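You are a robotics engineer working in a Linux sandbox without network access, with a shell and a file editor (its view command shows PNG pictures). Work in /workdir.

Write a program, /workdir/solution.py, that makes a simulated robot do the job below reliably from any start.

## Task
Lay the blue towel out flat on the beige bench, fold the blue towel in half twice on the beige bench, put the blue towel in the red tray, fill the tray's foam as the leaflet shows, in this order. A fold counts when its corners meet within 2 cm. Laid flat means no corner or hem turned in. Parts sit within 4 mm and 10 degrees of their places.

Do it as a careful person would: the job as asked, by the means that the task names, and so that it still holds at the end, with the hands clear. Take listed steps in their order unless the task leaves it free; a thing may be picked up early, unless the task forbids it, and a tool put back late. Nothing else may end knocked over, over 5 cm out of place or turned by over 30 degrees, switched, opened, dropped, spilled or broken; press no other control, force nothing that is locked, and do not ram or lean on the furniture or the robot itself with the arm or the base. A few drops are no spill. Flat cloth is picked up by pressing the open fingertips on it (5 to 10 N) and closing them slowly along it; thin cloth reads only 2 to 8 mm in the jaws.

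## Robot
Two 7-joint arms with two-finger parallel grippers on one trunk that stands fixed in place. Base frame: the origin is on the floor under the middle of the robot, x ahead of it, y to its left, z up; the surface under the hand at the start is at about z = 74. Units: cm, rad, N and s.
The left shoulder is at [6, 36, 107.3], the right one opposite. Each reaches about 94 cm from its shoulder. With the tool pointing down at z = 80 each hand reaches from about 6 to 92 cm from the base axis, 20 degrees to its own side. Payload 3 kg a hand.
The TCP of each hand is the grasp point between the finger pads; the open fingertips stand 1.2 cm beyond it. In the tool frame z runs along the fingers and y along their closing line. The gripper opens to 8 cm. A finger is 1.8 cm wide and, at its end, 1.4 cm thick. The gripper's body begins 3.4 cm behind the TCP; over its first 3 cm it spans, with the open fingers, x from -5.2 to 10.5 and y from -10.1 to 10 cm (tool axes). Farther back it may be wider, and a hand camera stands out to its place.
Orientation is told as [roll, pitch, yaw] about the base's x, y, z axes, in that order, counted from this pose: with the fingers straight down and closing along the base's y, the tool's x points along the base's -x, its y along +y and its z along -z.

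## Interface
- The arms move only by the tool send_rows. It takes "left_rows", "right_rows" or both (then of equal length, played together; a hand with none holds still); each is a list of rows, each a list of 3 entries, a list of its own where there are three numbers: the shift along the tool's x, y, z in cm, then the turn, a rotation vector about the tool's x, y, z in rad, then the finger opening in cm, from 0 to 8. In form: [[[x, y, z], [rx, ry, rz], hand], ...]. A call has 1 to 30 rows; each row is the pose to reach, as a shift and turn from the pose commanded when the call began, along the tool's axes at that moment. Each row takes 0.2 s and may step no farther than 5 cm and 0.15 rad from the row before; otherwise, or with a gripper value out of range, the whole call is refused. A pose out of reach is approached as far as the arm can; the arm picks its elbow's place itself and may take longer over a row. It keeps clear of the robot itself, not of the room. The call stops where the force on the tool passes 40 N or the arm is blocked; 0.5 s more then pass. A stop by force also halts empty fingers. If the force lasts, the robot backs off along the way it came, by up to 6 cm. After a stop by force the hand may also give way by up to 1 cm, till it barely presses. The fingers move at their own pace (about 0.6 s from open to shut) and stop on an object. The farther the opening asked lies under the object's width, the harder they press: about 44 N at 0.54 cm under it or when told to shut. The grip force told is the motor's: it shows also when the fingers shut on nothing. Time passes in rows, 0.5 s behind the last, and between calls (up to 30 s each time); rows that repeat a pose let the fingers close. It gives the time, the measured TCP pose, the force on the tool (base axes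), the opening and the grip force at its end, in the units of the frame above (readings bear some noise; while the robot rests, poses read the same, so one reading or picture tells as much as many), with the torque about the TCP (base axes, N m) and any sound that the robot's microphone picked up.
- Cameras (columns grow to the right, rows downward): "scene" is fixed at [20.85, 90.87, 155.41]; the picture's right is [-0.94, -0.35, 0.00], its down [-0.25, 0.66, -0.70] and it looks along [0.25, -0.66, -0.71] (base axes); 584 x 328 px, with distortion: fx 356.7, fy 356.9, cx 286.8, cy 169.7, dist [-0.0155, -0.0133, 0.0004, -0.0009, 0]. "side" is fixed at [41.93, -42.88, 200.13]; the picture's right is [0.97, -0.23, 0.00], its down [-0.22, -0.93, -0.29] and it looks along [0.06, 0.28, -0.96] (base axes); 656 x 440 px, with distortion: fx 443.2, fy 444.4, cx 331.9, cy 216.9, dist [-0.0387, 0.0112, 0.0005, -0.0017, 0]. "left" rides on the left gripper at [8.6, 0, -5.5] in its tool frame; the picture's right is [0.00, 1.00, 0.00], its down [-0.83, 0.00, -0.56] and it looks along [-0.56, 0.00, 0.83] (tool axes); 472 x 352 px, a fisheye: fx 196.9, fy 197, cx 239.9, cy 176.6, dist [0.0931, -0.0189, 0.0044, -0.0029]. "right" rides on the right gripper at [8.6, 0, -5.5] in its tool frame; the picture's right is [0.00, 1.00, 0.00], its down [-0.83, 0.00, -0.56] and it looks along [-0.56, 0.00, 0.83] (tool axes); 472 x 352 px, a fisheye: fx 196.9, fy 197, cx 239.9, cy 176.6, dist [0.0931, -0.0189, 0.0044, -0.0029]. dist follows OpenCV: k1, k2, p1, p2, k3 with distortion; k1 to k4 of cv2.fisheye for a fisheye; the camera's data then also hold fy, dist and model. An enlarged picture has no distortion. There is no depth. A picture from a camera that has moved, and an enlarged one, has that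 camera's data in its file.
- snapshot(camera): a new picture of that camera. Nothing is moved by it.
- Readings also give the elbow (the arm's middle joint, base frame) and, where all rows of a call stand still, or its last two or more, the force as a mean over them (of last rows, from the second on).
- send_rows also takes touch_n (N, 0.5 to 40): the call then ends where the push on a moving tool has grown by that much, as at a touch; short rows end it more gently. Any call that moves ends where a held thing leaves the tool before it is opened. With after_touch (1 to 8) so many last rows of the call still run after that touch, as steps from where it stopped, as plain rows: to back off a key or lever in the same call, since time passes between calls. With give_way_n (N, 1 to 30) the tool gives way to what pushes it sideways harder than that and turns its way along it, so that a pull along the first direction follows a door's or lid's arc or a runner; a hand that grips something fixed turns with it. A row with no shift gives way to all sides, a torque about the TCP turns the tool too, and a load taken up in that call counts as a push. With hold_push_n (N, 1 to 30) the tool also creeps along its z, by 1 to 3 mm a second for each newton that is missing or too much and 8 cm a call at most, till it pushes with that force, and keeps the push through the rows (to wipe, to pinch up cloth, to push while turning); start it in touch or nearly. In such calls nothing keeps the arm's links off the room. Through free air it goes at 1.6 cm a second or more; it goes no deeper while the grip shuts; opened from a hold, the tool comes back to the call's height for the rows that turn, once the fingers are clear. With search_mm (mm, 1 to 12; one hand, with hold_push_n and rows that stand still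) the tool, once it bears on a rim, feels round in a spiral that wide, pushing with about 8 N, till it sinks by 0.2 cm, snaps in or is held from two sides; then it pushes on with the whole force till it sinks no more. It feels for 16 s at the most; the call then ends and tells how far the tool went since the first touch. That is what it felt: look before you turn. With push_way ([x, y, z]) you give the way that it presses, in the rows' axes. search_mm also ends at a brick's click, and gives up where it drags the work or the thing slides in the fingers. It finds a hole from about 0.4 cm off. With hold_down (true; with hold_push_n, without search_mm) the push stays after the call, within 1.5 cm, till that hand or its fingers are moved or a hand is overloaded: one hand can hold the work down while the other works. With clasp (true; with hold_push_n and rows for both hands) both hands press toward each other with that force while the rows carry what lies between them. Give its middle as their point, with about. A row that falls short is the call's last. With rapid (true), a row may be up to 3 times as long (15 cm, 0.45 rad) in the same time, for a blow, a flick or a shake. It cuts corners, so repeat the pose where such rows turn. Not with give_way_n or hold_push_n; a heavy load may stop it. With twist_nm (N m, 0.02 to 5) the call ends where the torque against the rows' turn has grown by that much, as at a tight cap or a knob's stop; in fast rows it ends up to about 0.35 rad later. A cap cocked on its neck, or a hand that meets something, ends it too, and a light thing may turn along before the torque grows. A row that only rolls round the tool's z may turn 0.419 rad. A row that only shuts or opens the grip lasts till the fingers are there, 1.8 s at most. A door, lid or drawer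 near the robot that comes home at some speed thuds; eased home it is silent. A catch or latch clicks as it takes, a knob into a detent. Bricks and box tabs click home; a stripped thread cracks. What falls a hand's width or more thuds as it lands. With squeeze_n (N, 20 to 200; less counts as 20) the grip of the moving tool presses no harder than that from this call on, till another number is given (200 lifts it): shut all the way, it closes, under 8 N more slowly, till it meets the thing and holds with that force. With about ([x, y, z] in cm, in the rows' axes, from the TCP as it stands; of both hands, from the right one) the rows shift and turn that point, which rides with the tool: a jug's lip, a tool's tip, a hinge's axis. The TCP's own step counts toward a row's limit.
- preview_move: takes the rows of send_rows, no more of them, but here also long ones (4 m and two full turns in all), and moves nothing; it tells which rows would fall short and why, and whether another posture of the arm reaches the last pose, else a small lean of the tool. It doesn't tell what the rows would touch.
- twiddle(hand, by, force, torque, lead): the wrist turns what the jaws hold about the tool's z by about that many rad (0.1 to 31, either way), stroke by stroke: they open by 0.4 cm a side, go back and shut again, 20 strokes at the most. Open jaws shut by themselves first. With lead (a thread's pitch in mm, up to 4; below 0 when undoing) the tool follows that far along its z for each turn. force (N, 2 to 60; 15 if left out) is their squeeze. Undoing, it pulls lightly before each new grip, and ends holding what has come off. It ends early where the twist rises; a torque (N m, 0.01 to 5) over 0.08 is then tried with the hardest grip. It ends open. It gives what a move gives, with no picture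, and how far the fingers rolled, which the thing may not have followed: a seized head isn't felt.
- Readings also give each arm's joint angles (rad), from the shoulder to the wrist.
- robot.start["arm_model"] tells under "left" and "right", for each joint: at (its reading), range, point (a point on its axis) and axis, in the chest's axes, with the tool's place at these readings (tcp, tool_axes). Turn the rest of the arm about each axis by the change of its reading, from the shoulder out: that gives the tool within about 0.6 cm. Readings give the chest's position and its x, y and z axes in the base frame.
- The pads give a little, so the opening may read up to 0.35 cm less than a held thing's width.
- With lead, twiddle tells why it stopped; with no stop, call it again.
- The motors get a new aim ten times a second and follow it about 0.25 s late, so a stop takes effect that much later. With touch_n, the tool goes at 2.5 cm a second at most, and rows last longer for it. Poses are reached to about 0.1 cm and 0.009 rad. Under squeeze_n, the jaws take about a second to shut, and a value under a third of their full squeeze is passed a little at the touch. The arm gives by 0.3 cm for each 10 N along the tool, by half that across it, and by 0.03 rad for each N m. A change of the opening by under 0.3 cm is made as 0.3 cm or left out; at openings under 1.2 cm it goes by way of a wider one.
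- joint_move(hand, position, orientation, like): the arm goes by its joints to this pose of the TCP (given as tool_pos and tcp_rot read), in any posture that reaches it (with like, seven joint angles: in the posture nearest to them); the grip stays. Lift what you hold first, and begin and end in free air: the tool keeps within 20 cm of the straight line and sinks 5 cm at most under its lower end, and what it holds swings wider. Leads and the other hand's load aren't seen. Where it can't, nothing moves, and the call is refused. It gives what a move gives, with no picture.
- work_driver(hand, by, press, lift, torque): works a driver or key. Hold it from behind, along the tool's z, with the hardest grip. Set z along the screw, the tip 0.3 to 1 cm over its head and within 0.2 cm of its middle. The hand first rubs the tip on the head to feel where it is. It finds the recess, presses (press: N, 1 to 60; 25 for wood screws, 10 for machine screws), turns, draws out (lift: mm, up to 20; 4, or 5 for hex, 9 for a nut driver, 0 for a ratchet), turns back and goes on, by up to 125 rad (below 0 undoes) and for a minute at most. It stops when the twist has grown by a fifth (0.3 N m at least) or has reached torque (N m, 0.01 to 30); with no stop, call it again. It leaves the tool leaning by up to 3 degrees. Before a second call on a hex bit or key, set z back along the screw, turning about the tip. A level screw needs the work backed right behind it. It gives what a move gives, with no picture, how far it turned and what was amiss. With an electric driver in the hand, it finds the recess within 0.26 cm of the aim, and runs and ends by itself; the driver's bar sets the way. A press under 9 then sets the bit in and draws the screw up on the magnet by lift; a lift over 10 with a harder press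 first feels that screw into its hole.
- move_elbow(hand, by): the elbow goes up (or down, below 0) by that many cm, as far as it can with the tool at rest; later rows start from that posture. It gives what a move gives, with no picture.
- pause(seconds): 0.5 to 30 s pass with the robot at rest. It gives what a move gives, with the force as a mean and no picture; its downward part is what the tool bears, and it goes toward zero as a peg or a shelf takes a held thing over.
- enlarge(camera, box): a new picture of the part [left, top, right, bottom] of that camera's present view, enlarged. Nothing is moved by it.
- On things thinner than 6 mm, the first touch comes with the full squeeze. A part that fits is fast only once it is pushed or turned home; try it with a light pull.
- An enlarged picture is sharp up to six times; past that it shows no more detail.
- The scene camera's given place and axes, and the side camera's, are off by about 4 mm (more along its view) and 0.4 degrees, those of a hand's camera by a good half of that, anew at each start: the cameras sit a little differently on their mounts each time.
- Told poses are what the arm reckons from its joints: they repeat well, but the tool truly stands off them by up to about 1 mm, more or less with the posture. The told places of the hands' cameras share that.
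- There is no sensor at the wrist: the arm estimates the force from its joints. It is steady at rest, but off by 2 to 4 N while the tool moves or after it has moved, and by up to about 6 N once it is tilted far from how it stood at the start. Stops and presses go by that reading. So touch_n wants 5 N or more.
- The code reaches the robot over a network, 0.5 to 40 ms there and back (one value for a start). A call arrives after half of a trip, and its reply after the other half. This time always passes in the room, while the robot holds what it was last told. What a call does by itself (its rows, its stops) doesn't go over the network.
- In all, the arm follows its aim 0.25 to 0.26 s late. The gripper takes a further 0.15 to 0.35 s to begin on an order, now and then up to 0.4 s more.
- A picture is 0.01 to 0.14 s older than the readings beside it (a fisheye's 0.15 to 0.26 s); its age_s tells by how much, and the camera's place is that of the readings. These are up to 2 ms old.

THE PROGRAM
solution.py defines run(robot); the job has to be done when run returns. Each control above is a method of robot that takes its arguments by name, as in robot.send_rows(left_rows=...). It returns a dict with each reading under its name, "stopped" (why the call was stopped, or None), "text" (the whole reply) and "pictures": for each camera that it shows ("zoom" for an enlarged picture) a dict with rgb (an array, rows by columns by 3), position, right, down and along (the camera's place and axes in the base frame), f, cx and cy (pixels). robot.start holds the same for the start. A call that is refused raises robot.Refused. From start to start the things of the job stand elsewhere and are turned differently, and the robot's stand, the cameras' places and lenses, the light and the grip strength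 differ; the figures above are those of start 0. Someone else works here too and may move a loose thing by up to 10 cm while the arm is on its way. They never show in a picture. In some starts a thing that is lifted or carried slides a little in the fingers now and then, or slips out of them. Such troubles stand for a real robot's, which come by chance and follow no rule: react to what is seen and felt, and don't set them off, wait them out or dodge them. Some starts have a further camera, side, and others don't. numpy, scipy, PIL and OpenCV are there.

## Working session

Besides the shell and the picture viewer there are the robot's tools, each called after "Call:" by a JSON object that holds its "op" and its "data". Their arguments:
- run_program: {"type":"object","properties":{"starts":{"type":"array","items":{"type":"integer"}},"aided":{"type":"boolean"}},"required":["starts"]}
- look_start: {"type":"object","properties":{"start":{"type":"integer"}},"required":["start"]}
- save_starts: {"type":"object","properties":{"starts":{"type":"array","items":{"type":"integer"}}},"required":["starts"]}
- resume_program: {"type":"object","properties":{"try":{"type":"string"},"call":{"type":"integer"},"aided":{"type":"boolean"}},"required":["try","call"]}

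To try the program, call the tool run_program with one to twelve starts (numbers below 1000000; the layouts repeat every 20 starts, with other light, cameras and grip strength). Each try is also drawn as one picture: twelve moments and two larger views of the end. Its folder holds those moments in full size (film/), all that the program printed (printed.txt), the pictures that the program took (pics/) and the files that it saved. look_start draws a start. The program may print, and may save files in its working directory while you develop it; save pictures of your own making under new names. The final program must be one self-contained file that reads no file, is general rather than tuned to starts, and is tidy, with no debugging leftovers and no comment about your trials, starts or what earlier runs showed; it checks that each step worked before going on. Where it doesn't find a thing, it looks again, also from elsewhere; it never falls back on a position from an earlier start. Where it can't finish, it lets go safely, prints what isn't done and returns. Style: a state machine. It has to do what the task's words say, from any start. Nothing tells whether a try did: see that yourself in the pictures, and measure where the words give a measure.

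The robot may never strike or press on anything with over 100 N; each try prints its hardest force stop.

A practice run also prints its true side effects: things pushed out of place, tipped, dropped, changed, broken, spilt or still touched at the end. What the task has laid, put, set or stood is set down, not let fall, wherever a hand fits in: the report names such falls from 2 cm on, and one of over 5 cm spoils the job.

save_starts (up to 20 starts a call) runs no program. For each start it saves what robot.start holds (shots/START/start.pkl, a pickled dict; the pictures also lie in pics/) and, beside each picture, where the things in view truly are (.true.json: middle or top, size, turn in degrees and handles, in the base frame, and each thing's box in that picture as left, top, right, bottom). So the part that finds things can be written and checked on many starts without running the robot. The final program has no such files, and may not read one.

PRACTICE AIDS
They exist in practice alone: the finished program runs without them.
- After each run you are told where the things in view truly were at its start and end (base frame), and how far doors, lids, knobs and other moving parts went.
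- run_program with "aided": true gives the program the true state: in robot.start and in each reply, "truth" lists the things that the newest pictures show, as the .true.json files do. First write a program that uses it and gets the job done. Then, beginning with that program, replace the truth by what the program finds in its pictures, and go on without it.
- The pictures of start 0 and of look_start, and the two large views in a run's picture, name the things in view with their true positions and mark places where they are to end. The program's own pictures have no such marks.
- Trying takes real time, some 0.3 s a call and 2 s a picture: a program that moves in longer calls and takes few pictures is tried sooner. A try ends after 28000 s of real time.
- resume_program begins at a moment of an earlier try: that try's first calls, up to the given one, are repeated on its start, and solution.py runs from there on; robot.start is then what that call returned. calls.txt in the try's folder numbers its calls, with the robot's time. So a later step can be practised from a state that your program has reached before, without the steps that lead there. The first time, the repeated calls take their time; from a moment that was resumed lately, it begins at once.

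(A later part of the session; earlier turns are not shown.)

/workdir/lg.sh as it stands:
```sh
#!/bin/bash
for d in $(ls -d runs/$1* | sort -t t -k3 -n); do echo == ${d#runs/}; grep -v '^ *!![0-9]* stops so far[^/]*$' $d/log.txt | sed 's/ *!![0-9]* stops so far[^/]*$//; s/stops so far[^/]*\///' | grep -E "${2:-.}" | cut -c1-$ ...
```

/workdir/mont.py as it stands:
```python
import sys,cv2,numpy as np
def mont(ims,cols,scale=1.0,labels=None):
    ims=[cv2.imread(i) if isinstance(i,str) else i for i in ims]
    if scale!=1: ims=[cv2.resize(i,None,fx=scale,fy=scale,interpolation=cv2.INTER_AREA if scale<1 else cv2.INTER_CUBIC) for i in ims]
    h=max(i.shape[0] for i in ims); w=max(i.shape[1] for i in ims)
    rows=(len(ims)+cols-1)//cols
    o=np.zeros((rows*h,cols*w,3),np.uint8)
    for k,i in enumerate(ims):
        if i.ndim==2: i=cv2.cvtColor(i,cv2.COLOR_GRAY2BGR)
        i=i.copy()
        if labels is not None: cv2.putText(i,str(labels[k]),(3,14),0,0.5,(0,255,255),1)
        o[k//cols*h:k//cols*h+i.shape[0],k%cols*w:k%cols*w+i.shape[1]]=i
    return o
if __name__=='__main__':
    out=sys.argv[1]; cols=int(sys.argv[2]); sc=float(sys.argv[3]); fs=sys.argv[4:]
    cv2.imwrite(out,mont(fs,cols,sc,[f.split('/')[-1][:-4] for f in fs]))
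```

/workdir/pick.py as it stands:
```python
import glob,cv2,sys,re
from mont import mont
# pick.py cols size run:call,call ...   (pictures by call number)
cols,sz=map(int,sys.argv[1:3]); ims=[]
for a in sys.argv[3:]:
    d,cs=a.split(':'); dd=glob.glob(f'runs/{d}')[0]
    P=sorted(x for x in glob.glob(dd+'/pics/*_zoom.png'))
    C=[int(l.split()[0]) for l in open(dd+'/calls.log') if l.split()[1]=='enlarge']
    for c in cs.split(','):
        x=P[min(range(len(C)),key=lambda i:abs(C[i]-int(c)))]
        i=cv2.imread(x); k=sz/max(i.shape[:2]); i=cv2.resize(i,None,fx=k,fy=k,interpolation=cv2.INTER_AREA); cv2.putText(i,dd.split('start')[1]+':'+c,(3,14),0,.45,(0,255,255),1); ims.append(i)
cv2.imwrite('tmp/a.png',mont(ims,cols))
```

```bash
cd /workdir; ./lg.sh 066_start183 . 190 | head -150
```

```text
== 066_start183
>> survey @0 t0
>> clear @8 t8
take l oil 1.8 [62.4 29.6 78.3 -1.8  0.7 -0.2] 0.8 set 0.02 3.1
take l bit 1.2 [72.  27.  77.2 -0.2  0.   0. ] -3.1 set 0.07 2.18
>> make_room @35 t61
>> assess @50 t86
[look0] #53 t91/166 (23.7 25.0 0.2) (31.2 18.7 1.2) (24.2 10.3 0.7) (11.8 31.4 0.1) 0.28 top 5.9 
   neat False [18.43 14.94] area 310 fill 1.127 gap 4.7 groove 20.7 18.5 c [19.59 10.55] -0.57
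>> spread @53 t91
>> shake_out @53 t91
  tip right [16.9  4.4  1.1  1.1 -0.   0. ]
  press [(0.26, 9)] lifted [0.18]
>> assess @66 t116
[look0] #69 t120/293 (16.8 27.9 0.1) (24.5 19.2 0.1) (6.8 0.8 0.1) (10.7 8.5 0.1) 0.35 top 4.1 
   neat False [13.76 24.35] area 390 fill 1.164 gap 6.8 groove 7.5 5.2 c [14.36  2.85] -0.95
>> spread @69 t120
  hem 3.5 [array([25.9,  8.8,  1.1, -2.1,  0. , -0. ]), array([  9.3, -13.5,   1.1,   0.8,  -0. ,   0. ])]
  press [(0.4, 10), (0.42, 14)]  !!74 stopped in row 4 (left hand): the held thing left the tool
 lifted [0.26, 0.3]
  span 30.0 [2 2 2 3 2 3 4 7]
>> assess @88 t152
[look0] #91 t158/486 (10.2 30.1 0.8) (7.4 25.0 0.2) (-1.9 -6.5 -0.7) (12.6 -3.0 0.1) 0.45 top 1.2 
   neat False [13.49 33.12] area 443 fill 0.992 gap 1.2 groove 6.8 6.1 c [5.2  0.96] 0.06
>> spread @91 t158
  hem 3.9 [array([ 9.9, 16.2,  1.1, -1.4,  0. ,  0. ]), array([ 12. , -13.5,   1.1,   1.6,  -0. ,  -0. ])]
  press [(0.25, 9), (0.32, 10)] lifted [0.26, 0.29]
  span 30.0 [2 1 2 3 3 1 1 3]
>> assess @109 t194
[look0] #112 t200/677 (-2.0 28.8 -6.5) (25.7 28.6 0.1) (25.5 -5.0 0.5) (-3.5 -3.9 -5.6) 0.85 top 0.6 
   neat False [27.5  33.18] area 911 fill 0.998 gap 0.6 groove 0.0 0.0 c [12.38 -0.21] 0.00
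>> draw_out @112 t200
  press [(0.18, 6), (0.29, 7)] drawn [array([-3.6,  0.5,  4.1]), array([-3.4,  0.2,  7.4])] -14.5
>> assess @116 t210
[look0] #119 t214/725 (1.1 29.2 0.7) (34.5 28.7 0.1) (34.5 -4.8 0.5) (1.8 -4.1 1.8) 1.0 top 1.8 
   neat True [33.98 33.51] area 1139 fill 1.000 gap 0.5 groove 0.0 0.0 c [17.95 -0.01] -0.01
>> fold_once @119 t214
  place [8.5 9.4 2.6 2.4]
  press [(0.27, 9), (0.37, 10)] lifted [0.29, 0.26]
  span 31.7 [3 2 2 8]
not -1.9207963267948964 right hand would fall short: row 9, 10, 11 (row 9: the arm would meet the other arm; short by 3.3 cm and 0.0 rad; no clear posture reaches the last pose from here; it
[look1] #138 t258/930 (-2.5 14.6 1.1) (-2.6 14.9 0.0) (29.0 3.7 0.1) (29.4 4.8 2.2) 0.52 top 2.2 meet 1.1
   neat True [34.2  16.71] area 570 fill 0.998 gap 0.7 groove 0.0 0.0 c [15.96  4.58] -0.33
>> fold_twice @138 t258
  jut 2.13 edge -0.75
  press [(0.2, 8), (0.26, 8)][pinned] #143 t266/952 (-2.6 14.4 0.5) (-2.6 14.9 0.1) (29.0 3.7 0.1) (29.4 4.8 2.2) 0.52 top 2.2 meet 1.1
  !!144 stopped in row 12 (right hand): the held thing left the tool
[narrow] #146 t277/999 (-1.6 14.2 1.7) (-1.5 14.7 1.4) (28.9 3.6 0.1) (28.5 4.7 2.2) 0.5 top 2.2 meet 1.1
[shut] #149 t284/1033 (-0.6 13.9 2.3) (-0.5 14.4 2.0) (28.9 3.6 0.1) (28.5 4.7 2.2) 0.48 top 2.8 meet 1.1
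 lifted [0.26, 0.27]
[lifted] #152 t286/1047 (2.0 12.9 4.7) (2.2 13.4 4.5) (28.9 3.6 0.1) (28.5 4.7 2.2) 0.45 top 5.2 meet 1.1
  corner [-0.44  0.06]
[arc] #154 t291/1075 (20.5 6.7 10.1) (20.7 7.2 10.0) (28.9 3.6 0.1) (28.5 4.7 2.2) 0.27 top 10.5 meet 1.1
   seen [29.01  3.48]
[down] #157 t294/1097 (25.9 4.8 2.8) (26.0 5.3 2.7) (28.9 3.6 0.1) (28.2 3.7 1.2) 0.25 top 3.2 MEET 3.4
[open] #159 t303/1138 (29.0 3.9 1.5) (28.5 4.2 1.7) (28.9 3.6 0.1) (28.4 3.5 0.7) 0.26 top 1.9 MEET 0.8
[look2] #162 t309/1150 (29.0 3.9 1.5) (28.5 4.2 1.7) (28.9 3.6 0.1) (28.4 3.5 0.7) 0.26 top 1.8 MEET 0.8
   neat True [17.09 16.93] area 290 fill 1.002 gap 0.7 groove 0.0 0.0 c [24.08  1.65] -0.35
>> turn_out @162 t309
[look2] #176 t331/1190 (29.0 3.9 1.5) (28.5 4.2 1.7) (28.9 3.6 0.1) (28.4 3.5 0.7) 0.26 top 1.8 MEET 0.8
   neat True [17.07 16.92] area 290 fill 1.002 gap 0.6 groove 0.0 0.0 c [24.14  1.58] -0.35
  ledge 2.6757861660793925 [3.8 5.5 8.4 2.8]
  not 0 [55.3, 73.6] every row is in reach
  press [(0.16, 4), (0.25, 6)] slid -0.3 [array([ 3. , -0.6,  3.1]), array([ 2.9, -1.1,  4.4])]
[look2] #188 t357/1283 (-1.1 12.1 0.5) (-1.6 13.6 0.4) (15.0 4.4 0.1) (0.2 10.9 0.6) 0.29 top 3.1 meet 1.8
   neat False [16.95 18.92] area 321 fill 1.002 gap 5.8 groove 5.5 4.7 c [10.2   3.69] 0.48
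>> stow @188 t357
  !!192 stopped in row 1 (right hand):  limit at 40 N
Setback in 'stow': a move was cut short
>> make_room @196 t370
>> assess @215 t404
[look0] #218 t410/1381 (-1.1 12.0 0.5) (-1.8 13.5 0.4) (15.0 4.4 0.1) (0.2 10.9 0.6) 0.3 top 3.0 meet 1.8
   neat False [17.02 18.96] area 323 fill 1.001 gap 5.9 groove 5.7 4.8 c [10.03  3.8 ] 0.47
>> spread @218 t410
  hem 2.7 [array([13.2, 12.7,  1.1, -1.1,  0. ,  0. ]), array([15.6, -5.4,  1.1,  0.9, -0. ,  0. ])]
  press [(0.4, 10), (0.35, 7)]  !!223 stopped in row 4 (left hand): the held thing left the tool
 lifted [0.29, 0.24]
  span 22.5 [ 7 22]
>> assess @232 t443
Setback in 'assess': the towel is not in sight
>> make_room @243 t455
>> assess @247 t461
Setback in 'assess': the towel is not in sight
>> make_room @258 t472
>> assess @262 t478
Setback in 'assess': the towel is not in sight
>> make_room @273 t492
>> assess @277 t497
Setback in 'assess': the towel is not in sight
>> make_room @288 t510
>> assess @292 t517
Setback in 'assess': the towel is not in sight
>> make_room @303 t530
>> assess @307 t536
Setback in 'assess': the towel is not in sight
>> make_room @318 t548
>> assess @322 t555
Setback in 'assess': the towel is not in sight
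>> make_room @333 t567
>> assess @337 t574
Setback in 'assess': the towel is not in sight
>> make_room @348 t587
>> assess @352 t593
Setback in 'assess': the towel is not in sight
>> make_room @363 t604
>> assess @367 t610
Setback in 'assess': the towel is not in sight
>> make_room @378 t622
>> assess @382 t628
Setback in 'assess': the towel is not in sight
Giving up on 'make_room'.
Giving up on 'tidy'.
Not done: lay the towel flat; fold it twice; put it in the tray; fill the foam; put the tray back
[end] #393 t640/1877 (-12.8 14.7 -73.9) (-16.5 17.1 -73.9) (11.1 18.2 -73.9) (-5.8 17.7 -70.2) 0.36 top -70.2 meet 7.6
END tray [ 0.2 -7.1] 0.0 oil 97.78/-0.50/0 gre 75.65/-0.50/0 bit 71.89/-0.50/-90 thr 67.20/-0.50/0 air 91.25/-0.50/0 ear 58.77/-0.50/5
```

```bash
cd /workdir; ./lg.sh 066_start192 . 190 | head -110
```

```text
== 066_start192
>> survey @0 t0
>> clear @8 t8
take l air 1.5 [63.7 12.3 77.2  0.5 -0.   0. ] -0.3 set 0.03 2.05
take l ear 1.7 [56.1 15.5 77.   0.7 -0.   0. ] 0.0 set -0.01 2.58
>> make_room @34 t46
>> assess @49 t72
[look0] #52 t77/147 (26.1 19.4 0.1) (29.2 10.7 1.5) (25.6 7.9 0.1) (15.4 26.0 0.1) 0.29 top 5.9 
   neat False [18.74 18.24] area 325 fill 0.952 gap 2.6 groove 23.6 22.3 c [21.04  5.63] -0.00
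>> spread @52 t77
  hem 3.0 [array([16.6, 13.5,  1.1, -2.6,  0. , -0. ]), array([24.6, -2.7,  1.3,  1.6,  0.2,  0. ])]
  press [(0.29, 8), (0.32, 8)] lifted [0.25, 1.27]
  span 29.0 [ 2  0  2  2  1  7 18]
>> assess @70 t115
[look0] #73 t120/360 (24.1 31.0 0.1) (26.0 -2.4 0.1) (-1.1 -3.8 -6.5) (0.0 27.7 -6.9) 0.82 top 0.5 
   neat False [26.52 33.02] area 872 fill 0.996 gap 1.2 groove 0.0 0.0 c [12.31  1.17] 0.06
>> draw_out @73 t120
  press [(0.22, 6), (0.27, 6)] drawn [array([-1.9,  1.5,  3.8]), array([-2.5,  0.7,  6.6])] -14.5
>> assess @77 t130
[look0] #80 t136/405 (34.8 29.1 0.1) (35.2 -4.2 0.1) (1.3 -4.9 0.1) (1.2 28.4 0.1) 1.0 top 0.5 
   neat True [33.53 33.29] area 1116 fill 1.000 gap 0.6 groove 0.0 0.0 c [18.1  -0.12] 0.01
>> fold_once @80 t136
  place [7.6 6.4 2.  2.1]
  press [(0.3, 8), (0.36, 10)] lifted [0.3, 0.25]
  span 31.5 [-1  1  1  8]
[look1] #98 t181/625 (28.0 7.3 0.9) (-3.1 20.1 0.2) (-2.9 20.5 0.0) (28.2 7.8 0.8) 0.52 top 1.3 meet 0.6
   neat True [33.85 16.79] area 568 fill 1.000 gap 0.3 groove 0.0 0.0 c [16.09  8.91] -0.40
>> fold_twice @98 t181
  jut 2.11 edge -0.52
  press [(0.25, 10), (0.23, 7)][pinned] #103 t189/649 (28.0 7.2 0.9) (-3.1 20.1 0.2) (-2.9 20.5 0.0) (28.2 7.8 0.8) 0.52 top 1.4 meet 0.7
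  !!104 stopped in row 8 (left hand): the held thing left the tool
  !!105 stopped in row 5 (right hand): the held thing left the tool
[narrow] #107 t197/702 (26.8 6.7 0.8) (-2.1 20.4 2.2) (-2.0 19.7 1.2) (28.0 8.0 1.0) 0.5 top 2.2 meet 1.7
[shut] #110 t204/740 (26.6 6.5 0.8) (-0.8 20.2 2.9) (-1.2 19.3 1.8) (28.0 7.9 0.9) 0.5 top 2.9 meet 1.9
 lifted [0.0, 0.28]
Setback in 'fold_twice': a hand missed the towel
>> make_room @116 t212
>> assess @120 t219
[look0] #123 t224/803 (26.6 6.5 0.8) (-2.2 19.2 0.2) (-2.6 19.6 0.1) (28.0 7.9 0.9) 0.51 top 1.7 meet 1.9
   neat False [33.35 16.75] area 555 fill 0.993 gap 0.8 groove 0.0 0.0 c [15.96  8.34] -0.40
>> spread @123 t224
  hem 3.8 [array([ 5.3, 20. ,  1.1, -1.9,  0. , -0. ]), array([32.9,  8.4,  1.1,  2.7, -0. , -0. ])]
  press [(0.36, 12), (0.46, 8)] lifted [0.15, 0.23]
  span 30.0 [2 1 1 1 0 3 3 1]
>> assess @141 t261
[look0] #144 t267/990 (9.3 -2.2 0.1) (3.6 27.5 0.1) (14.4 28.9 0.1) (10.3 -4.3 0.1) 0.49 top 3.2 
   neat False [16.43 30.76] area 513 fill 1.016 gap 3.6 groove 0.1 0.0 c [5.1 0.6] 0.10
>> draw_out @144 t267
  press [(0.21, 8), (0.31, 8)] drawn [array([-2.2,  2. ,  4.3]), array([-4. ,  0.4,  8.8])] -13.378473175248502
>> assess @149 t281
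[look0] #152 t286/1053 (9.8 -2.4 0.1) (10.1 26.5 3.0) (35.3 27.7 0.1) (34.0 -5.2 0.1) 0.8 top 4.1 
   neat False [28.72 32.17] area 911 fill 0.986 gap 3.1 groove 1.2 0.1 c [20.91 -0.29] -0.03
>> spread @152 t286
  hem 3.6 [array([34.3, 13.5,  1.1, -1.6,  0. , -0. ]), array([ 33.5, -15.4,   1.1,   1.4,  -0. ,   0. ])]
  press [(0.31, 5), (0.34, 8)] lifted [0.25, 0.35]
  span 30.0 [1 1 0 2 3 1 1 6]
>> assess @170 t324
[look0] #173 t330/1207 (26.0 -4.1 0.3) (25.5 29.1 1.7) (-2.9 28.5 -6.0) (-3.5 -4.2 -5.3) 0.85 top 1.7 
   neat False [27.42 33.05] area 906 fill 1.000 gap 0.5 groove 0.0 0.0 c [12.79  0.12] 0.02
>> draw_out @173 t330
  press [(0.24, 4), (0.25, 7)] drawn [array([-2.5,  2.2,  5.3]), array([-3.4,  0.7,  6. ])] -14.5
>> assess @177 t340
[look0] #180 t345/1245 (35.1 -4.4 0.3) (35.0 28.9 1.1) (1.4 28.8 0.8) (2.2 -4.6 1.4) 1.0 top 1.4 
   neat True [33.69 33.24] area 1121 fill 1.001 gap 0.5 groove 0.0 0.0 c [18.33 -0.07] 0.01
>> fold_once @180 t345
  place [7.7 6.4 2.  2.1]
  press [(0.3, 7), (0.34, 9)] lifted [0.25, 0.25]
  span 31.4 [1 1 1 7]
[look1] #198 t386/1408 (-3.2 20.3 0.8) (28.0 7.4 1.3) (28.1 7.4 0.1) (-2.5 21.3 -0.6) 0.52 top 1.4 meet 1.2
   neat True [33.85 16.77] area 570 fill 1.005 gap 0.3 groove 0.0 0.0 c [15.95  8.93] -0.40
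>> fold_twice @198 t386
  jut 2.60 edge -0.47
  press [(0.25, 10), (0.27, 6)][pinned] #203 t394/1428 (-3.2 20.4 0.3) (28.0 7.4 1.3) (28.1 7.4 0.1) (-2.5 21.3 -0.7) 0.52 top 1.3 meet 1.2
  !!204 stopped in row 10 (left hand): the held thing left the tool
[narrow] #206 t400/1459 (-2.4 19.6 1.5) (27.5 7.4 1.3) (28.1 7.4 0.1) (-1.8 20.1 1.1) 0.5 top 2.1 meet 0.8
[shut] #209 t407/1491 (-1.2 19.4 2.7) (27.0 7.3 1.3) (28.1 7.4 0.1) (-0.9 19.7 1.7) 0.49 top 2.8 meet 1.1
  !!210 stopped in row 4 (left hand): the held thing left the tool
 lifted [0.07, 0.28]
Setback in 'fold_twice': a hand missed the towel
>> make_room @215 t414
>> assess @219 t422
[look0] #222 t427/1544 (-3.0 20.4 0.4) (27.0 7.3 1.3) (28.1 7.4 0.1) (-2.4 20.2 -0.4) 0.51 top 1.7 meet 1.1
   neat False [33.79 16.75] area 565 fill 0.998 gap 0.8 groove 0.0 0.0 c [15.91  9.  ] -0.41
>> spread @222 t427
  hem 3.6 [array([ 5.4, 20.7,  1.1, -0.3,  0. ,  0. ]), array([33.1,  9. ,  1.1,  2.7, -0. , -0. ])]
  press [(0.34, 12), (0.45, 10)]  !!227 stopped in row 4 (left hand): the held thing left the tool
  !!230 stopped in row 4 (left hand): the held thing left the tool
 lifted [0.0, 0.25]
Setback in 'spread': a hand missed the towel
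>> make_room @235 t453
>> assess @239 t461
[look0] #242 t466/1653 (-2.9 21.3 0.8) (28.0 8.4 1.5) (28.5 7.7 0.1) (-2.4 20.2 -0.3) 0.52 top 1.5 meet 1.2
   neat False [34.01 16.59] area 563 fill 0.998 gap 0.6 groove 0.0 0.0 c [16.04  9.73] -0.38
Giving up on 'spread'.
Giving up on 'tidy'.
Not done: lay the towel flat; fold it twice; put it in the tray; fill the foam; put the tray back
[end] #242 t466/1653 (-2.9 21.3 0.8) (28.0 8.4 1.5) (28.5 7.7 0.1) (-2.4 20.2 -0.3) 0.52 top 1.5 meet 1.2
END tray [ 0.1 -6.2] 0.0 oil 71.50/-0.50/0 gre 73.63/-0.50/0 bit 62.57/-0.50/-69 thr 73.61/-0.50/0 air 71.91/-0.50/0 ear 66.03/-0.50/0
```

```bash
cd /workdir; ./lg.sh 066_start191 . 170 | head -120;  ./lg.sh 066_start197 . 170 | head -12
```

```text
== 066_start191
>> survey @0 t0
>> clear @8 t9
take l thr 3.0 [33.2  8.8 77.8 -0.8  0.   0. ] -0.3 set 0.06 2.24
>> make_room @24 t32
>> assess @39 t57
[look0] #42 t62/116 (27.1 18.3 0.1) (31.0 12.1 1.5) (21.8 6.7 0.1) (15.8 29.5 0.1) 0.31 top 5.7 
   neat False [19.22 17.16] area 341 fill 1.034 gap 2.0 groove 15.5 14.0 c [20.42  6.3 ] -0.22
>> spread @42 t62
  hem 3.2 [array([17. , 15.4,  1.1, -2.2,  0. , -0. ]), array([21.3, -2.9,  1.1,  1.2, -0. ,  0. ])]
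  press [(0.34, 10), (0.31, 3)] lifted [1.25, 0.23]
  span 30.0 [4 3 3 0 3 2 8 3]
>> assess @61 t98
[look0] #64 t104/309 (24.1 29.3 0.7) (25.9 -4.0 0.1) (-1.1 -5.2 -6.5) (-0.4 26.1 -7.0) 0.81 top 0.7 
   neat False [26.36 32.77] area 863 fill 0.999 gap 0.9 groove 0.0 0.0 c [11.82 -0.01] 0.05
>> draw_out @64 t104
  press [(0.23, 8), (0.21, 7)] drawn [array([-2.6, -1.6,  7.6]), array([-2.6, -2. ,  6. ])] -14.387112119957717
>> assess @68 t115
[look0] #71 t120/353 (35.0 28.7 0.5) (35.5 -4.6 0.1) (1.6 -5.4 0.1) (1.5 28.0 0.1) 1.0 top 0.7 
   neat True [33.23 33.22] area 1104 fill 1.000 gap 0.6 groove 0.0 0.0 c [18.11 -0.39] 0.01
>> fold_once @71 t120
  place [4.9 2.2 6.5 2.1]
  press [(0.3, 11), (0.27, 30)]  !!75 stopped in row 2 (right hand):  limit at 40 N
  !!76 stopped in row 4 (right hand):  limit at 40 N
  !!77 stopped in row 1 (right hand):  limit at 40 N
  !!78 stopped in row 3 (right hand):  limit at 40 N
 lifted [0.27, 0.3]
  span 31.4 [ 0  2  4 10]
[look1] #92 t160/547 (-3.4 21.2 -0.5) (26.8 6.5 0.1) (26.8 6.1 0.2) (-3.0 21.2 -0.1) 0.52 top 0.8 meet 0.4
   neat True [33.71 16.5 ] area 557 fill 1.000 gap 0.5 groove 0.0 0.0 c [15.05  9.1 ] -0.45
>> fold_twice @92 t160
  jut 2.28 edge -1.03
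Setback in 'fold_twice': it found no way there; nothing moved
>> make_room @96 t163
>> assess @101 t170
[look0] #104 t175/570 (-3.4 21.2 -0.5) (26.8 6.5 0.1) (26.8 6.1 0.2) (-3.0 21.2 -0.1) 0.52 top 0.8 meet 0.4
   neat False [33.73 16.52] area 557 fill 1.001 gap 0.5 groove 0.0 0.0 c [15.19  9.14] -0.45
>> spread @104 t175
  hem 3.9 [array([ 5.9, 21.7,  1.1, -0.5,  0. ,  0. ]), array([32.7,  8.9,  1.1,  2.7, -0. , -0. ])]
  press [(0.36, 14), (0.36, 12)]  !!109 stopped in row 3 (right hand): the held thing left the tool
  !!110 stopped in row 3 (left hand):  limit at 40 N
  !!111 stopped in row 3 (left hand):  limit at 40 N
 lifted [0.3, 1.29]
  span 30.0 [ 4 -1  1  2  2  4  3  2]
>> assess @125 t210
[look0] #128 t216/763 (11.9 27.2 0.1) (9.2 -6.2 0.1) (5.8 -5.6 0.1) (7.5 28.1 0.2) 0.43 top 0.9 meet 4.5
   neat False [12.2  33.51] area 407 fill 0.995 gap 1.1 groove 0.0 0.0 c [ 4.49 -0.92] -0.07
>> spread @128 t216
  hem 4.0 [array([10.8, 13.2,  1.1, -1.6,  0. , -0. ]), array([  8.6, -16. ,   1.1,   1.5,  -0. ,   0. ])]
  !!132 stopped in row 5 (right hand):  limit at 40 N
  !!133 stopped in row 1 (right hand):  limit at 40 N
  press [(0.36, 12), (0.33, 21)]  !!135 stopped in row 1 (right hand):  limit at 40 N
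  !!136 stopped in row 1 (right hand):  limit at 40 N
 lifted [0.08, 0.23]
Setback in 'spread': a hand missed the towel
>> make_room @141 t235
>> assess @145 t240
[look0] #148 t246/854 (12.8 26.9 0.1) (9.5 -6.3 0.1) (5.3 -5.3 0.1) (7.5 28.1 0.1) 0.45 top 1.0 meet 5.3
   neat False [13.76 32.63] area 453 fill 1.008 gap 3.0 groove 0.0 0.0 c [ 4.01 -0.52] -0.12
>> draw_out @148 t246
  press [(0.26, 5), (0.21, 7)]  !!152 stopped in row 5 (right hand):  limit at 40 N
  !!153 stopped in row 1 (right hand):  limit at 40 N
  !!154 stopped in row 3 (right hand):  limit at 40 N
  !!155 stopped in row 2 (right hand):  limit at 40 N
 drawn [array([-0.8, -0.2,  0.6]), array([-0.9,  0.5,  0.6])] -13.31445832817672
>> assess @155 t256
[look0] #158 t260/914 (17.4 26.9 0.1) (13.8 -6.0 0.1) (5.4 -5.3 0.1) (8.8 27.7 0.1) 0.56 top 0.8 
   neat False [16.83 33.17] area 564 fill 1.010 gap 1.4 groove 0.0 0.0 c [ 6.59 -0.82] -0.09
>> draw_out @158 t260
  !!161 stopped in row 5 (right hand):  limit at 40 N
  !!162 stopped in row 1 (right hand):  limit at 40 N
  !!163 stopped in row 1 (right hand):  limit at 40 N
  !!164 stopped in row 1 (right hand):  limit at 40 N
  press [(0.23, 4), (0.3, 1)]  !!165 stopped in row 5 (right hand):  limit at 40 N
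 drawn [array([-3.2, -1.9,  7.9]), array([-3.9,  0.1,  6.6])] -13.5
>> assess @166 t276
[look0] #169 t281/993 (34.5 28.2 0.1) (33.5 -4.9 0.1) (5.2 -5.3 0.1) (10.3 27.6 0.2) 0.87 top 1.8 
   neat False [28.71 32.92] area 955 fill 1.010 gap 1.0 groove 0.0 0.0 c [18.87 -0.08] -0.01
>> spread @169 t281
  hem 4.0 [array([33.3, 14.3,  1.1, -1.7,  0. , -0. ]), array([ 32.7, -14.6,   1.1,   1.5,  -0. ,   0. ])]
  press [(0.32, 10), (0.3, 10)] lifted [0.3, 0.3]
  span 30.0 [ 1  0  1  2  2 -1  2  7]
>> assess @188 t320
[look0] #191 t326/1144 (-2.0 28.1 -6.3) (-3.3 -5.0 -6.5) (24.8 -6.3 1.1) (25.1 26.9 2.2) 0.84 top 2.2 
   neat False [26.72 33.1 ] area 886 fill 1.001 gap 0.5 groove 0.0 0.0 c [12.07 -1.02] -0.02
>> draw_out @191 t326
  press [(0.24, 7), (0.22, 3)]  !!195 stopped in row 5 (right hand):  limit at 40 N
 drawn [array([-3.9, -0.5,  5.9]), array([-5.4, -1.2,  9.6])] -13.5
>> assess @196 t337
[look0] #199 t342/1190 (2.6 30.0 0.8) (1.2 -3.4 1.2) (34.5 -5.1 0.3) (36.0 28.6 1.4) 1.0 top 1.4 
   neat True [33.57 33.32] area 1122 fill 1.003 gap 0.3 groove 0.0 0.0 c [18.25  0.58] -0.04
>> fold_once @199 t342
  place [4.9 2.2 6.5 2.1]
  !!202 stopped in row 5 (right hand):  limit at 40 N
  !!203 stopped in row 1 (right hand):  limit at 40 N
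  press [(0.33, 9), (0.27, 16)]  !!205 stopped in row 7 (right hand):  limit at 40 N
  !!206 stopped in row 1 (right hand):  limit at 40 N
  !!208 stopped in row 1 (right hand):  limit at 40 N
 lifted [0.27, 0.27]
  span 31.5 [ 0 -1  1  7]
[look1] #222 t382/1349 (-2.9 21.1 1.8) (27.1 6.9 1.2) (28.5 9.6 0.1) (-1.9 20.8 -0.1) 0.52 top 1.8 meet 3.0
   neat True [33.54 16.42] area 552 fill 1.003 gap 0.2 groove 0.0 0.0 c [15.25  9.35] -0.44
>> fold_twice @222 t382
  jut 2.63 edge -0.93
Setback in 'fold_twice': it found no way there; nothing moved
>> make_room @226 t387
>> assess @231 t394
[look0] #234 t399/1376 (-2.9 21.1 1.8) (27.1 6.9 1.2) (28.5 9.6 0.1) (-1.9 20.8 -0.1) 0.52 top 1.8 meet 3.0
   neat False [33.55 16.42] area 552 fill 1.003 gap 0.2 groove 0.0 0.0 c [15.25  9.22] -0.45
Giving up on 'spread'.
Giving up on 'tidy'.
Not done: lay the towel flat; fold it twice; put it in the tray; fill the foam; put the tray back
[end] #234 t399/1376 (-2.9 21.1 1.8) (27.1 6.9 1.2) (28.5 9.6 0.1) (-1.9 20.8 -0.1) 0.52 top 1.8 meet 3.0
END tray [ 0.3 -6.9] 0.0 oil 75.32/-0.50/0 gre 69.35/-0.50/0 bit 83.09/-0.50/29 thr 66.14/-0.50/0 air 74.60/-0.50/0 ear 66.21/-0.50/-23
== 066_start197
>> survey @0 t0
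>> clear @8 t7
take l thr 2.2 [38.8 27.7 77.6 -0.4  0.1  0.3] 0.0   !!20 stopped in row 7 (left hand): the held thing left the tool
Setback in 'clear': a move was cut short
>> clear @24 t26
Setback in 'clear': not found standing: threadlock bottle
>> clear @58 t52
Setback in 'clear': not found standing: threadlock bottle
>> clear @92 t77
Setback in 'clear': not found standing: threadlock bottle
>> clear @126 t102
```

```bash
cd /workdir; ./lg.sh 066_start195 . 170 | grep -v -E 'not in sight' | head -75; ./lg.sh 066_start198 . 170 | head -32
```

```text
== 066_start195
>> survey @0 t0
>> clear @8 t7
take l bit 2.8 [47.5 31.9 77.2 -1.1  0.3  0.1] 1.6 set 0.04 5.37
>> make_room @24 t34
>> assess @39 t61
[look0] #42 t66/129 (23.2 16.7 0.1) (27.2 11.6 1.4) (18.4 5.4 0.1) (10.9 28.1 0.1) 0.32 top 6.2 
   neat False [19.53 17.05] area 350 fill 1.052 gap 2.7 groove 19.7 18.0 c [16.41  5.95] -0.23
>> spread @42 t66
  hem 3.4 [array([11. , 14.6,  1.1, -2. ,  0. , -0. ]), array([18.2, -4.3,  1.3,  2.6,  0.1,  0.2])]
  press [(0.31, 7), (0.29, 6)] lifted [0.24, 0.24]
  span 29.0 [ 1  0  1  0  0  4 17]
>> assess @59 t98
[look0] #62 t105/319 (25.8 30.5 0.6) (26.2 -2.8 0.1) (-1.3 -3.5 -5.8) (-1.2 29.2 -5.8) 0.85 top 0.6 
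   neat False [27.38 33.01] area 905 fill 1.001 gap 0.4 groove 0.0 0.0 c [12.23  1.59] 0.00
>> draw_out @62 t105
  press [(0.33, 6), (0.21, 4)] drawn [array([-1.5,  0.7,  5.6]), array([-2.5,  0.3,  6.8])] -14.5
>> assess @66 t115
[look0] #69 t120/366 (35.2 28.8 0.1) (35.7 -4.3 0.1) (1.9 -5.2 0.1) (1.8 28.0 0.1) 1.0 top 0.8 
   neat True [33.56 33.17] area 1114 fill 1.001 gap 0.7 groove 0.0 0.0 c [18.54 -0.13] -0.00
>> fold_once @69 t120
  place [4.5 5.7 2.6 2.4]
  press [(0.4, 7), (0.31, 9)] lifted [0.24, 0.24]
  span 31.4 [1 1 2 5]
[look1] #87 t166/578 (29.0 -3.9 0.7) (-2.5 7.1 0.1) (-2.6 7.8 0.1) (29.0 -3.5 0.4) 0.52 top 1.1 meet 0.7
   neat True [33.67 16.85] area 570 fill 1.004 gap 0.3 groove 0.0 0.0 c [15.97 -2.56] -0.36
>> fold_twice @87 t166
  jut 1.75 edge -0.90
  press [(0.3, 7), (0.19, 8)][pinned] #92 t173/602 (29.0 -3.9 0.7) (-2.5 7.2 0.2) (-2.6 7.8 0.2) (29.0 -3.5 0.4) 0.52 top 0.7 meet 0.6
  !!93 stopped in row 11 (left hand): the held thing left the tool
[narrow] #95 t179/645 (28.5 -3.9 0.7) (-1.8 7.2 2.0) (-1.8 7.3 1.6) (28.4 -3.6 0.5) 0.51 top 2.0 meet 0.4
[shut] #98 t182/675 (28.5 -3.9 0.7) (-0.5 7.3 3.0) (-0.5 7.0 2.5) (28.4 -3.6 0.5) 0.49 top 3.0 meet 0.4
 lifted [0.22, 0.27]
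[lifted] #101 t185/691 (28.5 -3.9 0.7) (2.1 6.3 5.4) (2.1 6.0 4.9) (28.4 -3.6 0.5) 0.45 top 5.4 meet 0.4
  corner [-0.09  0.24]
[arc] #103 t189/729 (28.5 -3.9 0.7) (20.5 -0.2 10.9) (20.2 -0.5 10.5) (28.4 -3.6 0.5) 0.27 top 10.9 meet 0.4
   seen [28.85 -4.17]
[down] #106 t192/757 (28.5 -3.9 0.6) (26.1 -2.0 3.6) (25.9 -2.3 3.2) (28.4 -3.6 0.3) 0.26 top 3.6 MEET 3.1
[open] #108 t196/782 (28.5 -3.9 0.5) (29.2 -3.8 0.5) (29.5 -2.5 0.6) (28.4 -3.7 0.3) 0.26 top 1.7 MEET 1.7
[look2] #111 t203/799 (28.5 -3.9 0.5) (29.2 -3.9 0.5) (29.5 -2.5 0.6) (28.4 -3.7 0.3) 0.26 top 1.8 MEET 1.7
   neat True [16.88 16.86] area 286 fill 1.004 gap 0.4 groove 0.3 0.0 c [23.52 -5.52] -0.33
>> turn_out @111 t203
  ledge 1.0221862492098976 [ 1.3 15.3  4.1  1.3]
  press [(0.17, 4), (0.12, 5)] slid 0 [array([ 0. , -0.3, -0.9]), array([ 2.2, -0.1,  3.2])]
[look2] #123 t230/913 (13.0 -3.6 0.1) (1.2 1.8 0.1) (-0.4 5.0 0.1) (20.5 -3.8 0.9) 0.36 top 2.9 meet 7.5
   neat False [20.81 17.92] area 390 fill 1.045 gap 4.6 groove 7.1 6.4 c [14.62 -5.14] -0.74
>> stow @123 t230
  !!127 stopped in row 1 (left hand):  limit at 40 N
Setback in 'stow': a move was cut short
>> make_room @131 t244
>> assess @135 t251
[look0] #138 t256/964 (13.0 -3.6 0.1) (1.2 1.8 0.1) (-0.4 5.1 0.1) (20.5 -3.8 0.9) 0.36 top 2.6 meet 7.5
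   neat False [18.82 19.99] area 391 fill 1.038 gap 3.6 groove 6.2 5.3 c [14.48 -5.31] 0.70
>> spread @138 t256
  hem 2.7 [array([ 3.2, -1.5,  1.1,  0.4, -0. ,  0. ]), array([27.2, -5.5,  1.1,  2.3, -0. , -0. ])]
  press [(0.43, 14), (0.36, 8)] lifted [0.35, 0.27]
  span 29.0 [-1 -1  3  1  4  3  5]
>> assess @155 t298
>> make_room @166 t312
>> assess @170 t318
>> make_room @181 t329
>> assess @185 t334
>> make_room @196 t346
>> assess @200 t352
>> make_room @211 t363
>> assess @215 t368
>> make_room @226 t380
>> assess @230 t385
>> make_room @241 t396
>> assess @245 t403
>> make_room @256 t416
>> assess @260 t422
>> make_room @271 t433
>> assess @275 t438
>> make_room @286 t449
== 066_start198
>> survey @0 t0
>> clear @8 t7
take l oil 0.9 [32.3 32.6 78.3  1.2 -0.7  0.2] 0.8 set -0.02 3.08
take l thr 1.6 [41.7 29.5 77.6  0.5 -0.1  0.3] 0.0 set 1.47 2.15
take l ear 1.9 [47.3 24.4 77.  -0.8  0.   0. ] -1.6 set -0.02 2.55
>> make_room @44 t67
>> assess @59 t93
[look0] #62 t98/181 (32.0 21.2 0.1) (39.6 18.0 0.1) (39.0 9.3 1.0) (18.5 20.3 0.1) 0.31 top 5.6 
   neat False [19.81 16.45] area 328 fill 1.008 gap 4.0 groove 19.0 14.5 c [29.26  3.58] 0.32
>> spread @62 t98
  hem 1.2 [array([38.1,  9.5,  1.1, -0.5,  0. ,  0. ]), array([20.4,  7.5,  1.3,  0.5,  0.1, -0.2])]
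  press [(0.66, 16), (0.26, 16)] lifted [0.33, 0.25]
  span 22.5 [0 6]
>> assess @75 t128
Setback in 'assess': the towel is not in sight
>> make_room @86 t142
>> assess @90 t148
Setback in 'assess': the towel is not in sight
>> make_room @101 t159
>> assess @105 t165
Setback in 'assess': the towel is not in sight
>> make_room @116 t177
>> assess @120 t183
Setback in 'assess': the towel is not in sight
>> make_room @131 t194
>> assess @135 t199
Setback in 'assess': the towel is not in sight
>> make_room @146 t210
>> assess @150 t216
Setback in 'assess': the towel is not in sight
>> make_room @161 t227
```

```bash
cd /workdir; for s in 183:141,160 192:101,112 195:90,109; do n=${s%%:*}; sed -n "${s##*:}p" runs/066_start$n/calls.log | grep -v enlarge | sed 's/ q\[[^]]*\]//g; s/(the readings.*//' | cut -c1-260; echo; done; python pick.py 5 400 066_start183:143,146,149,152,157 066_start192:103,107,110,203,206 066_start195:92,95,98,101,106
```

```text
141 send_rows  t264.5 |l1 [48.55,16.33,76.06] [0.05,-0.25,-1.91] w3.55 F[-0.1,-0.8,1.2] |r1 [44.26,3.16,75.51] [-0.34,-0.25,1.27] w4.3 F[0.4,0.7,0.6]
142 send_rows  t266.1 |l5 [48.59,16.37,75.5] [0.05,-0.25,-1.91] w3.55 F[0.2,0.3,8.3] |r5 [44.27,3.14,74.9] [-0.34,-0.25,1.28] w4.34 F[0.4,0.0,7.8]
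144 send_rows squeeze_n=200 t276.1 |l12 [49.62,16.16,75.57] [0.1,-0.25,-1.92] w1.23 F[-0.9,1.4,3.5] |r12 [45.2,2.74,75.51] [-0.34,-0.24,1.28] w1.34 F[1.2,0.0,0.6] !! stopped in row 12 (right hand): the held thing left the tool; the commanded pose is now the me
145 send_rows squeeze_n=200 t276.9 |l1 [49.62,16.16,75.55] [0.1,-0.24,-1.92] w1.25 F[-2.5,5.0,8.5] |r1 [45.28,2.79,75.53] [-0.34,-0.24,1.28] w1.36 F[-4.2,-1.5,10.7]
147 send_rows  t283.0 |l4 [49.94,15.88,75.93] [0.16,-0.25,-1.93] w0.7 F[0.2,-1.0,3.9] |r4 [45.9,2.68,76.08] [-0.34,-0.25,1.28] w0.37 F[-2.8,1.6,7.6]
148 send_rows  t283.8 |l1 [49.94,15.88,75.93] [0.16,-0.25,-1.93] w0.7 F[0.2,-1.0,3.9] |r1 [45.91,2.68,76.09] [-0.34,-0.25,1.28] w0.37 F[-2.8,1.6,7.6]
150 send_rows  t284.6 |l1 [49.94,15.88,75.93] [0.16,-0.25,-1.93] w0.7 F[0.1,-1.0,4.0] |r1 [45.91,2.68,76.09] [-0.34,-0.25,1.28] w0.37 F[-2.8,1.7,7.6]
151 send_rows  t286.4 |l4 [52.62,14.92,78.46] [0.15,-0.25,-1.93] w0.26 F[-1.5,0.4,0.5] |r4 [48.59,1.69,78.53] [-0.34,-0.25,1.28] w0.27 F[-0.9,-0.1,-0.3]
153 send_rows  t291.0 |l20 [72.12,8.2,83.99] [0.0,-0.25,-1.9] w0.26 F[0.2,-0.7,0.3] |r20 [67.01,-4.47,84.02] [-0.0,-0.25,1.24] w0.27 F[-0.1,-1.1,0.6]
155 send_rows  t293.0 |l7 [77.34,6.32,77.42] [0.0,-0.25,-1.9] w0.26 F[-1.4,-1.3,2.6] |r7 [72.25,-6.39,77.41] [-0.0,-0.25,1.24] w0.27 F[0.2,-0.3,0.9]
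156 send_rows  t294.3 |l4 [77.32,6.31,76.36] [0.0,-0.25,-1.9] w0.26 F[0.1,-1.1,6.7] |r4 [72.36,-6.33,76.71] [-0.0,-0.25,1.24] w0.27 F[0.4,-0.6,9.0]
158 send_rows  t303.3 |l9 [79.16,5.66,76.29] [0.0,-0.25,-1.9] w3.95 F[-0.3,0.2,0.0] |r9 [74.13,-7.02,76.35] [-0.0,-0.25,1.24] w3.97 F[-0.9,-0.4,0.9]
160 send_rows  t306.5 |l13 [55.26,37.47,107.9] [0.0,0.0,-0.9] w7.95 F[2.4,-2.4,-2.2] |r13 [65.28,-12.52,93.98] [-0.0,-0.0,1.24] w3.97 F[-0.2,-0.5,0.4]

101 send_rows  t187.9 |l1 [44.57,11.89,76.2] [0.06,-0.25,-1.97] w3.6 F[-0.4,0.6,0.3] |r1 [39.21,-0.9,75.55] [-0.34,-0.25,1.21] w4.3 F[-1.4,0.5,0.3]
102 send_rows  t189.4 |l5 [44.61,11.83,75.55] [0.05,-0.25,-1.97] w3.6 F[1.4,2.2,10.4] |r5 [39.2,-0.88,74.87] [-0.34,-0.24,1.21] w4.35 F[-1.7,-0.5,6.6]
104 send_rows squeeze_n=200 t194.3 |l12 [45.37,11.69,75.59] [0.08,-0.25,-1.98] w2.08 F[-0.1,0.8,0.6] |r12 [40.12,-1.35,75.27] [-0.35,-0.24,1.21] w2.12 F[0.5,0.6,1.1] !! stopped in row 8 (left hand): the held thing left the tool; the commanded pose is now the m
105 send_rows squeeze_n=200 t196.5 |l5 [45.33,11.56,75.58] [0.09,-0.24,-1.98] w1.18 F[0.0,0.0,1.4] |r5 [40.12,-1.36,75.45] [-0.34,-0.24,1.22] w1.27 F[-1.6,1.1,1.3] !! stopped in row 5 (right hand): the held thing left the tool; the commanded pose is now the me
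106 send_rows squeeze_n=200 t197.2 |l1 [45.38,11.53,75.6] [0.1,-0.25,-1.98] w1.27 F[-5.7,5.3,11.0] |r1 [40.16,-1.38,75.45] [-0.34,-0.25,1.22] w1.32 F[-7.6,2.1,8.2]
108 send_rows  t203.4 |l4 [45.97,11.32,75.79] [0.16,-0.25,-1.99] w0.0 F[0.4,0.7,0.8] |r4 [40.79,-1.73,75.74] [-0.34,-0.25,1.22] w0.65 F[-5.2,1.0,2.2]
109 send_rows  t204.2 |l1 [45.96,11.31,75.8] [0.16,-0.25,-1.99] w0.0 F[0.4,0.7,0.7] |r1 [40.79,-1.73,75.74] [-0.34,-0.25,1.22] w0.65 F[-4.8,1.0,1.4]
111 send_rows  t204.9 |l1 [45.96,11.31,75.8] [0.16,-0.25,-1.99] w0.0 F[0.4,0.7,0.8] |r1 [40.79,-1.73,75.74] [-0.34,-0.25,1.22] w0.65 F[-4.9,1.2,1.4]
112 send_rows  t206.3 |l4 [48.56,10.22,78.5] [0.15,-0.25,-1.99] w0.0 F[-0.8,-0.6,0.3] |r4 [43.52,-2.86,78.48] [-0.34,-0.25,1.21] w0.28 F[-0.8,0.2,-0.2]

90 send_rows  t171.8 |l1 [39.06,14.01,76.26] [0.05,-0.25,-1.93] w3.65 F[0.0,-0.5,-0.9] |r1 [34.26,0.97,75.52] [-0.34,-0.24,1.26] w4.29 F[1.0,-3.2,0.2]
91 send_rows  t173.4 |l5 [39.11,14.0,75.6] [0.05,-0.25,-1.92] w3.65 F[-0.3,0.6,7.2] |r5 [34.24,0.98,74.83] [-0.34,-0.24,1.26] w4.32 F[0.9,-1.8,7.6]
93 send_rows squeeze_n=200 t177.9 |l12 [39.76,13.79,75.64] [0.09,-0.24,-1.93] w1.51 F[-0.7,-0.6,-0.4] |r12 [35.14,0.54,75.36] [-0.34,-0.24,1.26] w1.59 F[2.0,-0.4,2.7] !! stopped in row 11 (left hand): the held thing left the tool; the commanded pose is now the
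94 send_rows squeeze_n=200 t179.2 |l2 [39.67,13.83,75.65] [0.09,-0.25,-1.94] w1.3 F[-6.5,5.7,9.0] |r2 [35.09,0.53,75.39] [-0.33,-0.24,1.26] w1.13 F[-6.2,0.0,8.2]
96 send_rows  t181.8 |l4 [40.25,13.58,75.96] [0.16,-0.26,-1.95] w0.76 F[-3.0,1.5,7.3] |r4 [35.94,0.2,76.07] [-0.34,-0.25,1.26] w0.3 F[1.8,-1.7,13.0]
97 send_rows  t182.5 |l1 [40.25,13.58,76.03] [0.16,-0.26,-1.95] w0.62 F[-0.3,0.2,7.5] |r1 [35.94,0.2,76.07] [-0.34,-0.25,1.26] w0.3 F[2.0,-1.5,13.0]
99 send_rows  t183.2 |l1 [40.25,13.58,76.03] [0.16,-0.26,-1.95] w0.62 F[-0.4,0.3,7.7] |r1 [35.94,0.2,76.07] [-0.34,-0.25,1.26] w0.3 F[2.0,-1.6,13.0]
100 send_rows  t184.6 |l4 [42.87,12.61,78.46] [0.15,-0.25,-1.95] w0.22 F[-0.4,0.7,-1.7] |r4 [38.57,-0.82,78.41] [-0.34,-0.25,1.25] w0.27 F[0.6,-1.0,-0.6]
102 send_rows  t189.1 |l20 [62.12,5.56,84.0] [0.0,-0.25,-1.93] w0.22 F[-0.5,-1.2,-1.4] |r20 [56.61,-7.23,83.92] [0.0,-0.25,1.22] w0.27 F[-0.1,-0.1,1.2]
104 send_rows  t191.1 |l7 [67.63,3.7,77.44] [0.0,-0.25,-1.93] w0.22 F[-0.3,-0.6,1.3] |r7 [62.16,-9.04,77.3] [0.0,-0.25,1.22] w0.27 F[1.7,1.1,0.5]
105 send_rows  t192.4 |l4 [67.65,3.6,76.4] [0.0,-0.25,-1.93] w0.22 F[-0.6,-1.4,2.0] |r4 [62.2,-8.97,76.64] [-0.0,-0.25,1.21] w0.27 F[-0.3,-2.1,11.9]
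107 send_rows  t196.1 |l9 [69.51,3.02,76.28] [-0.0,-0.26,-1.93] w4.02 F[0.0,-0.6,-0.6] |r9 [64.0,-9.72,76.2] [0.0,-0.25,1.22] w3.97 F[0.8,-2.1,-2.4]
109 send_rows  t200.2 |l14 [46.18,42.35,107.95] [0.0,-0.0,-0.9] w7.99 F[0.5,-0.3,0.0] |r14 [55.18,-15.15,93.89] [-0.0,-0.0,1.21] w3.97 F[-0.2,0.5,-1.0]
```

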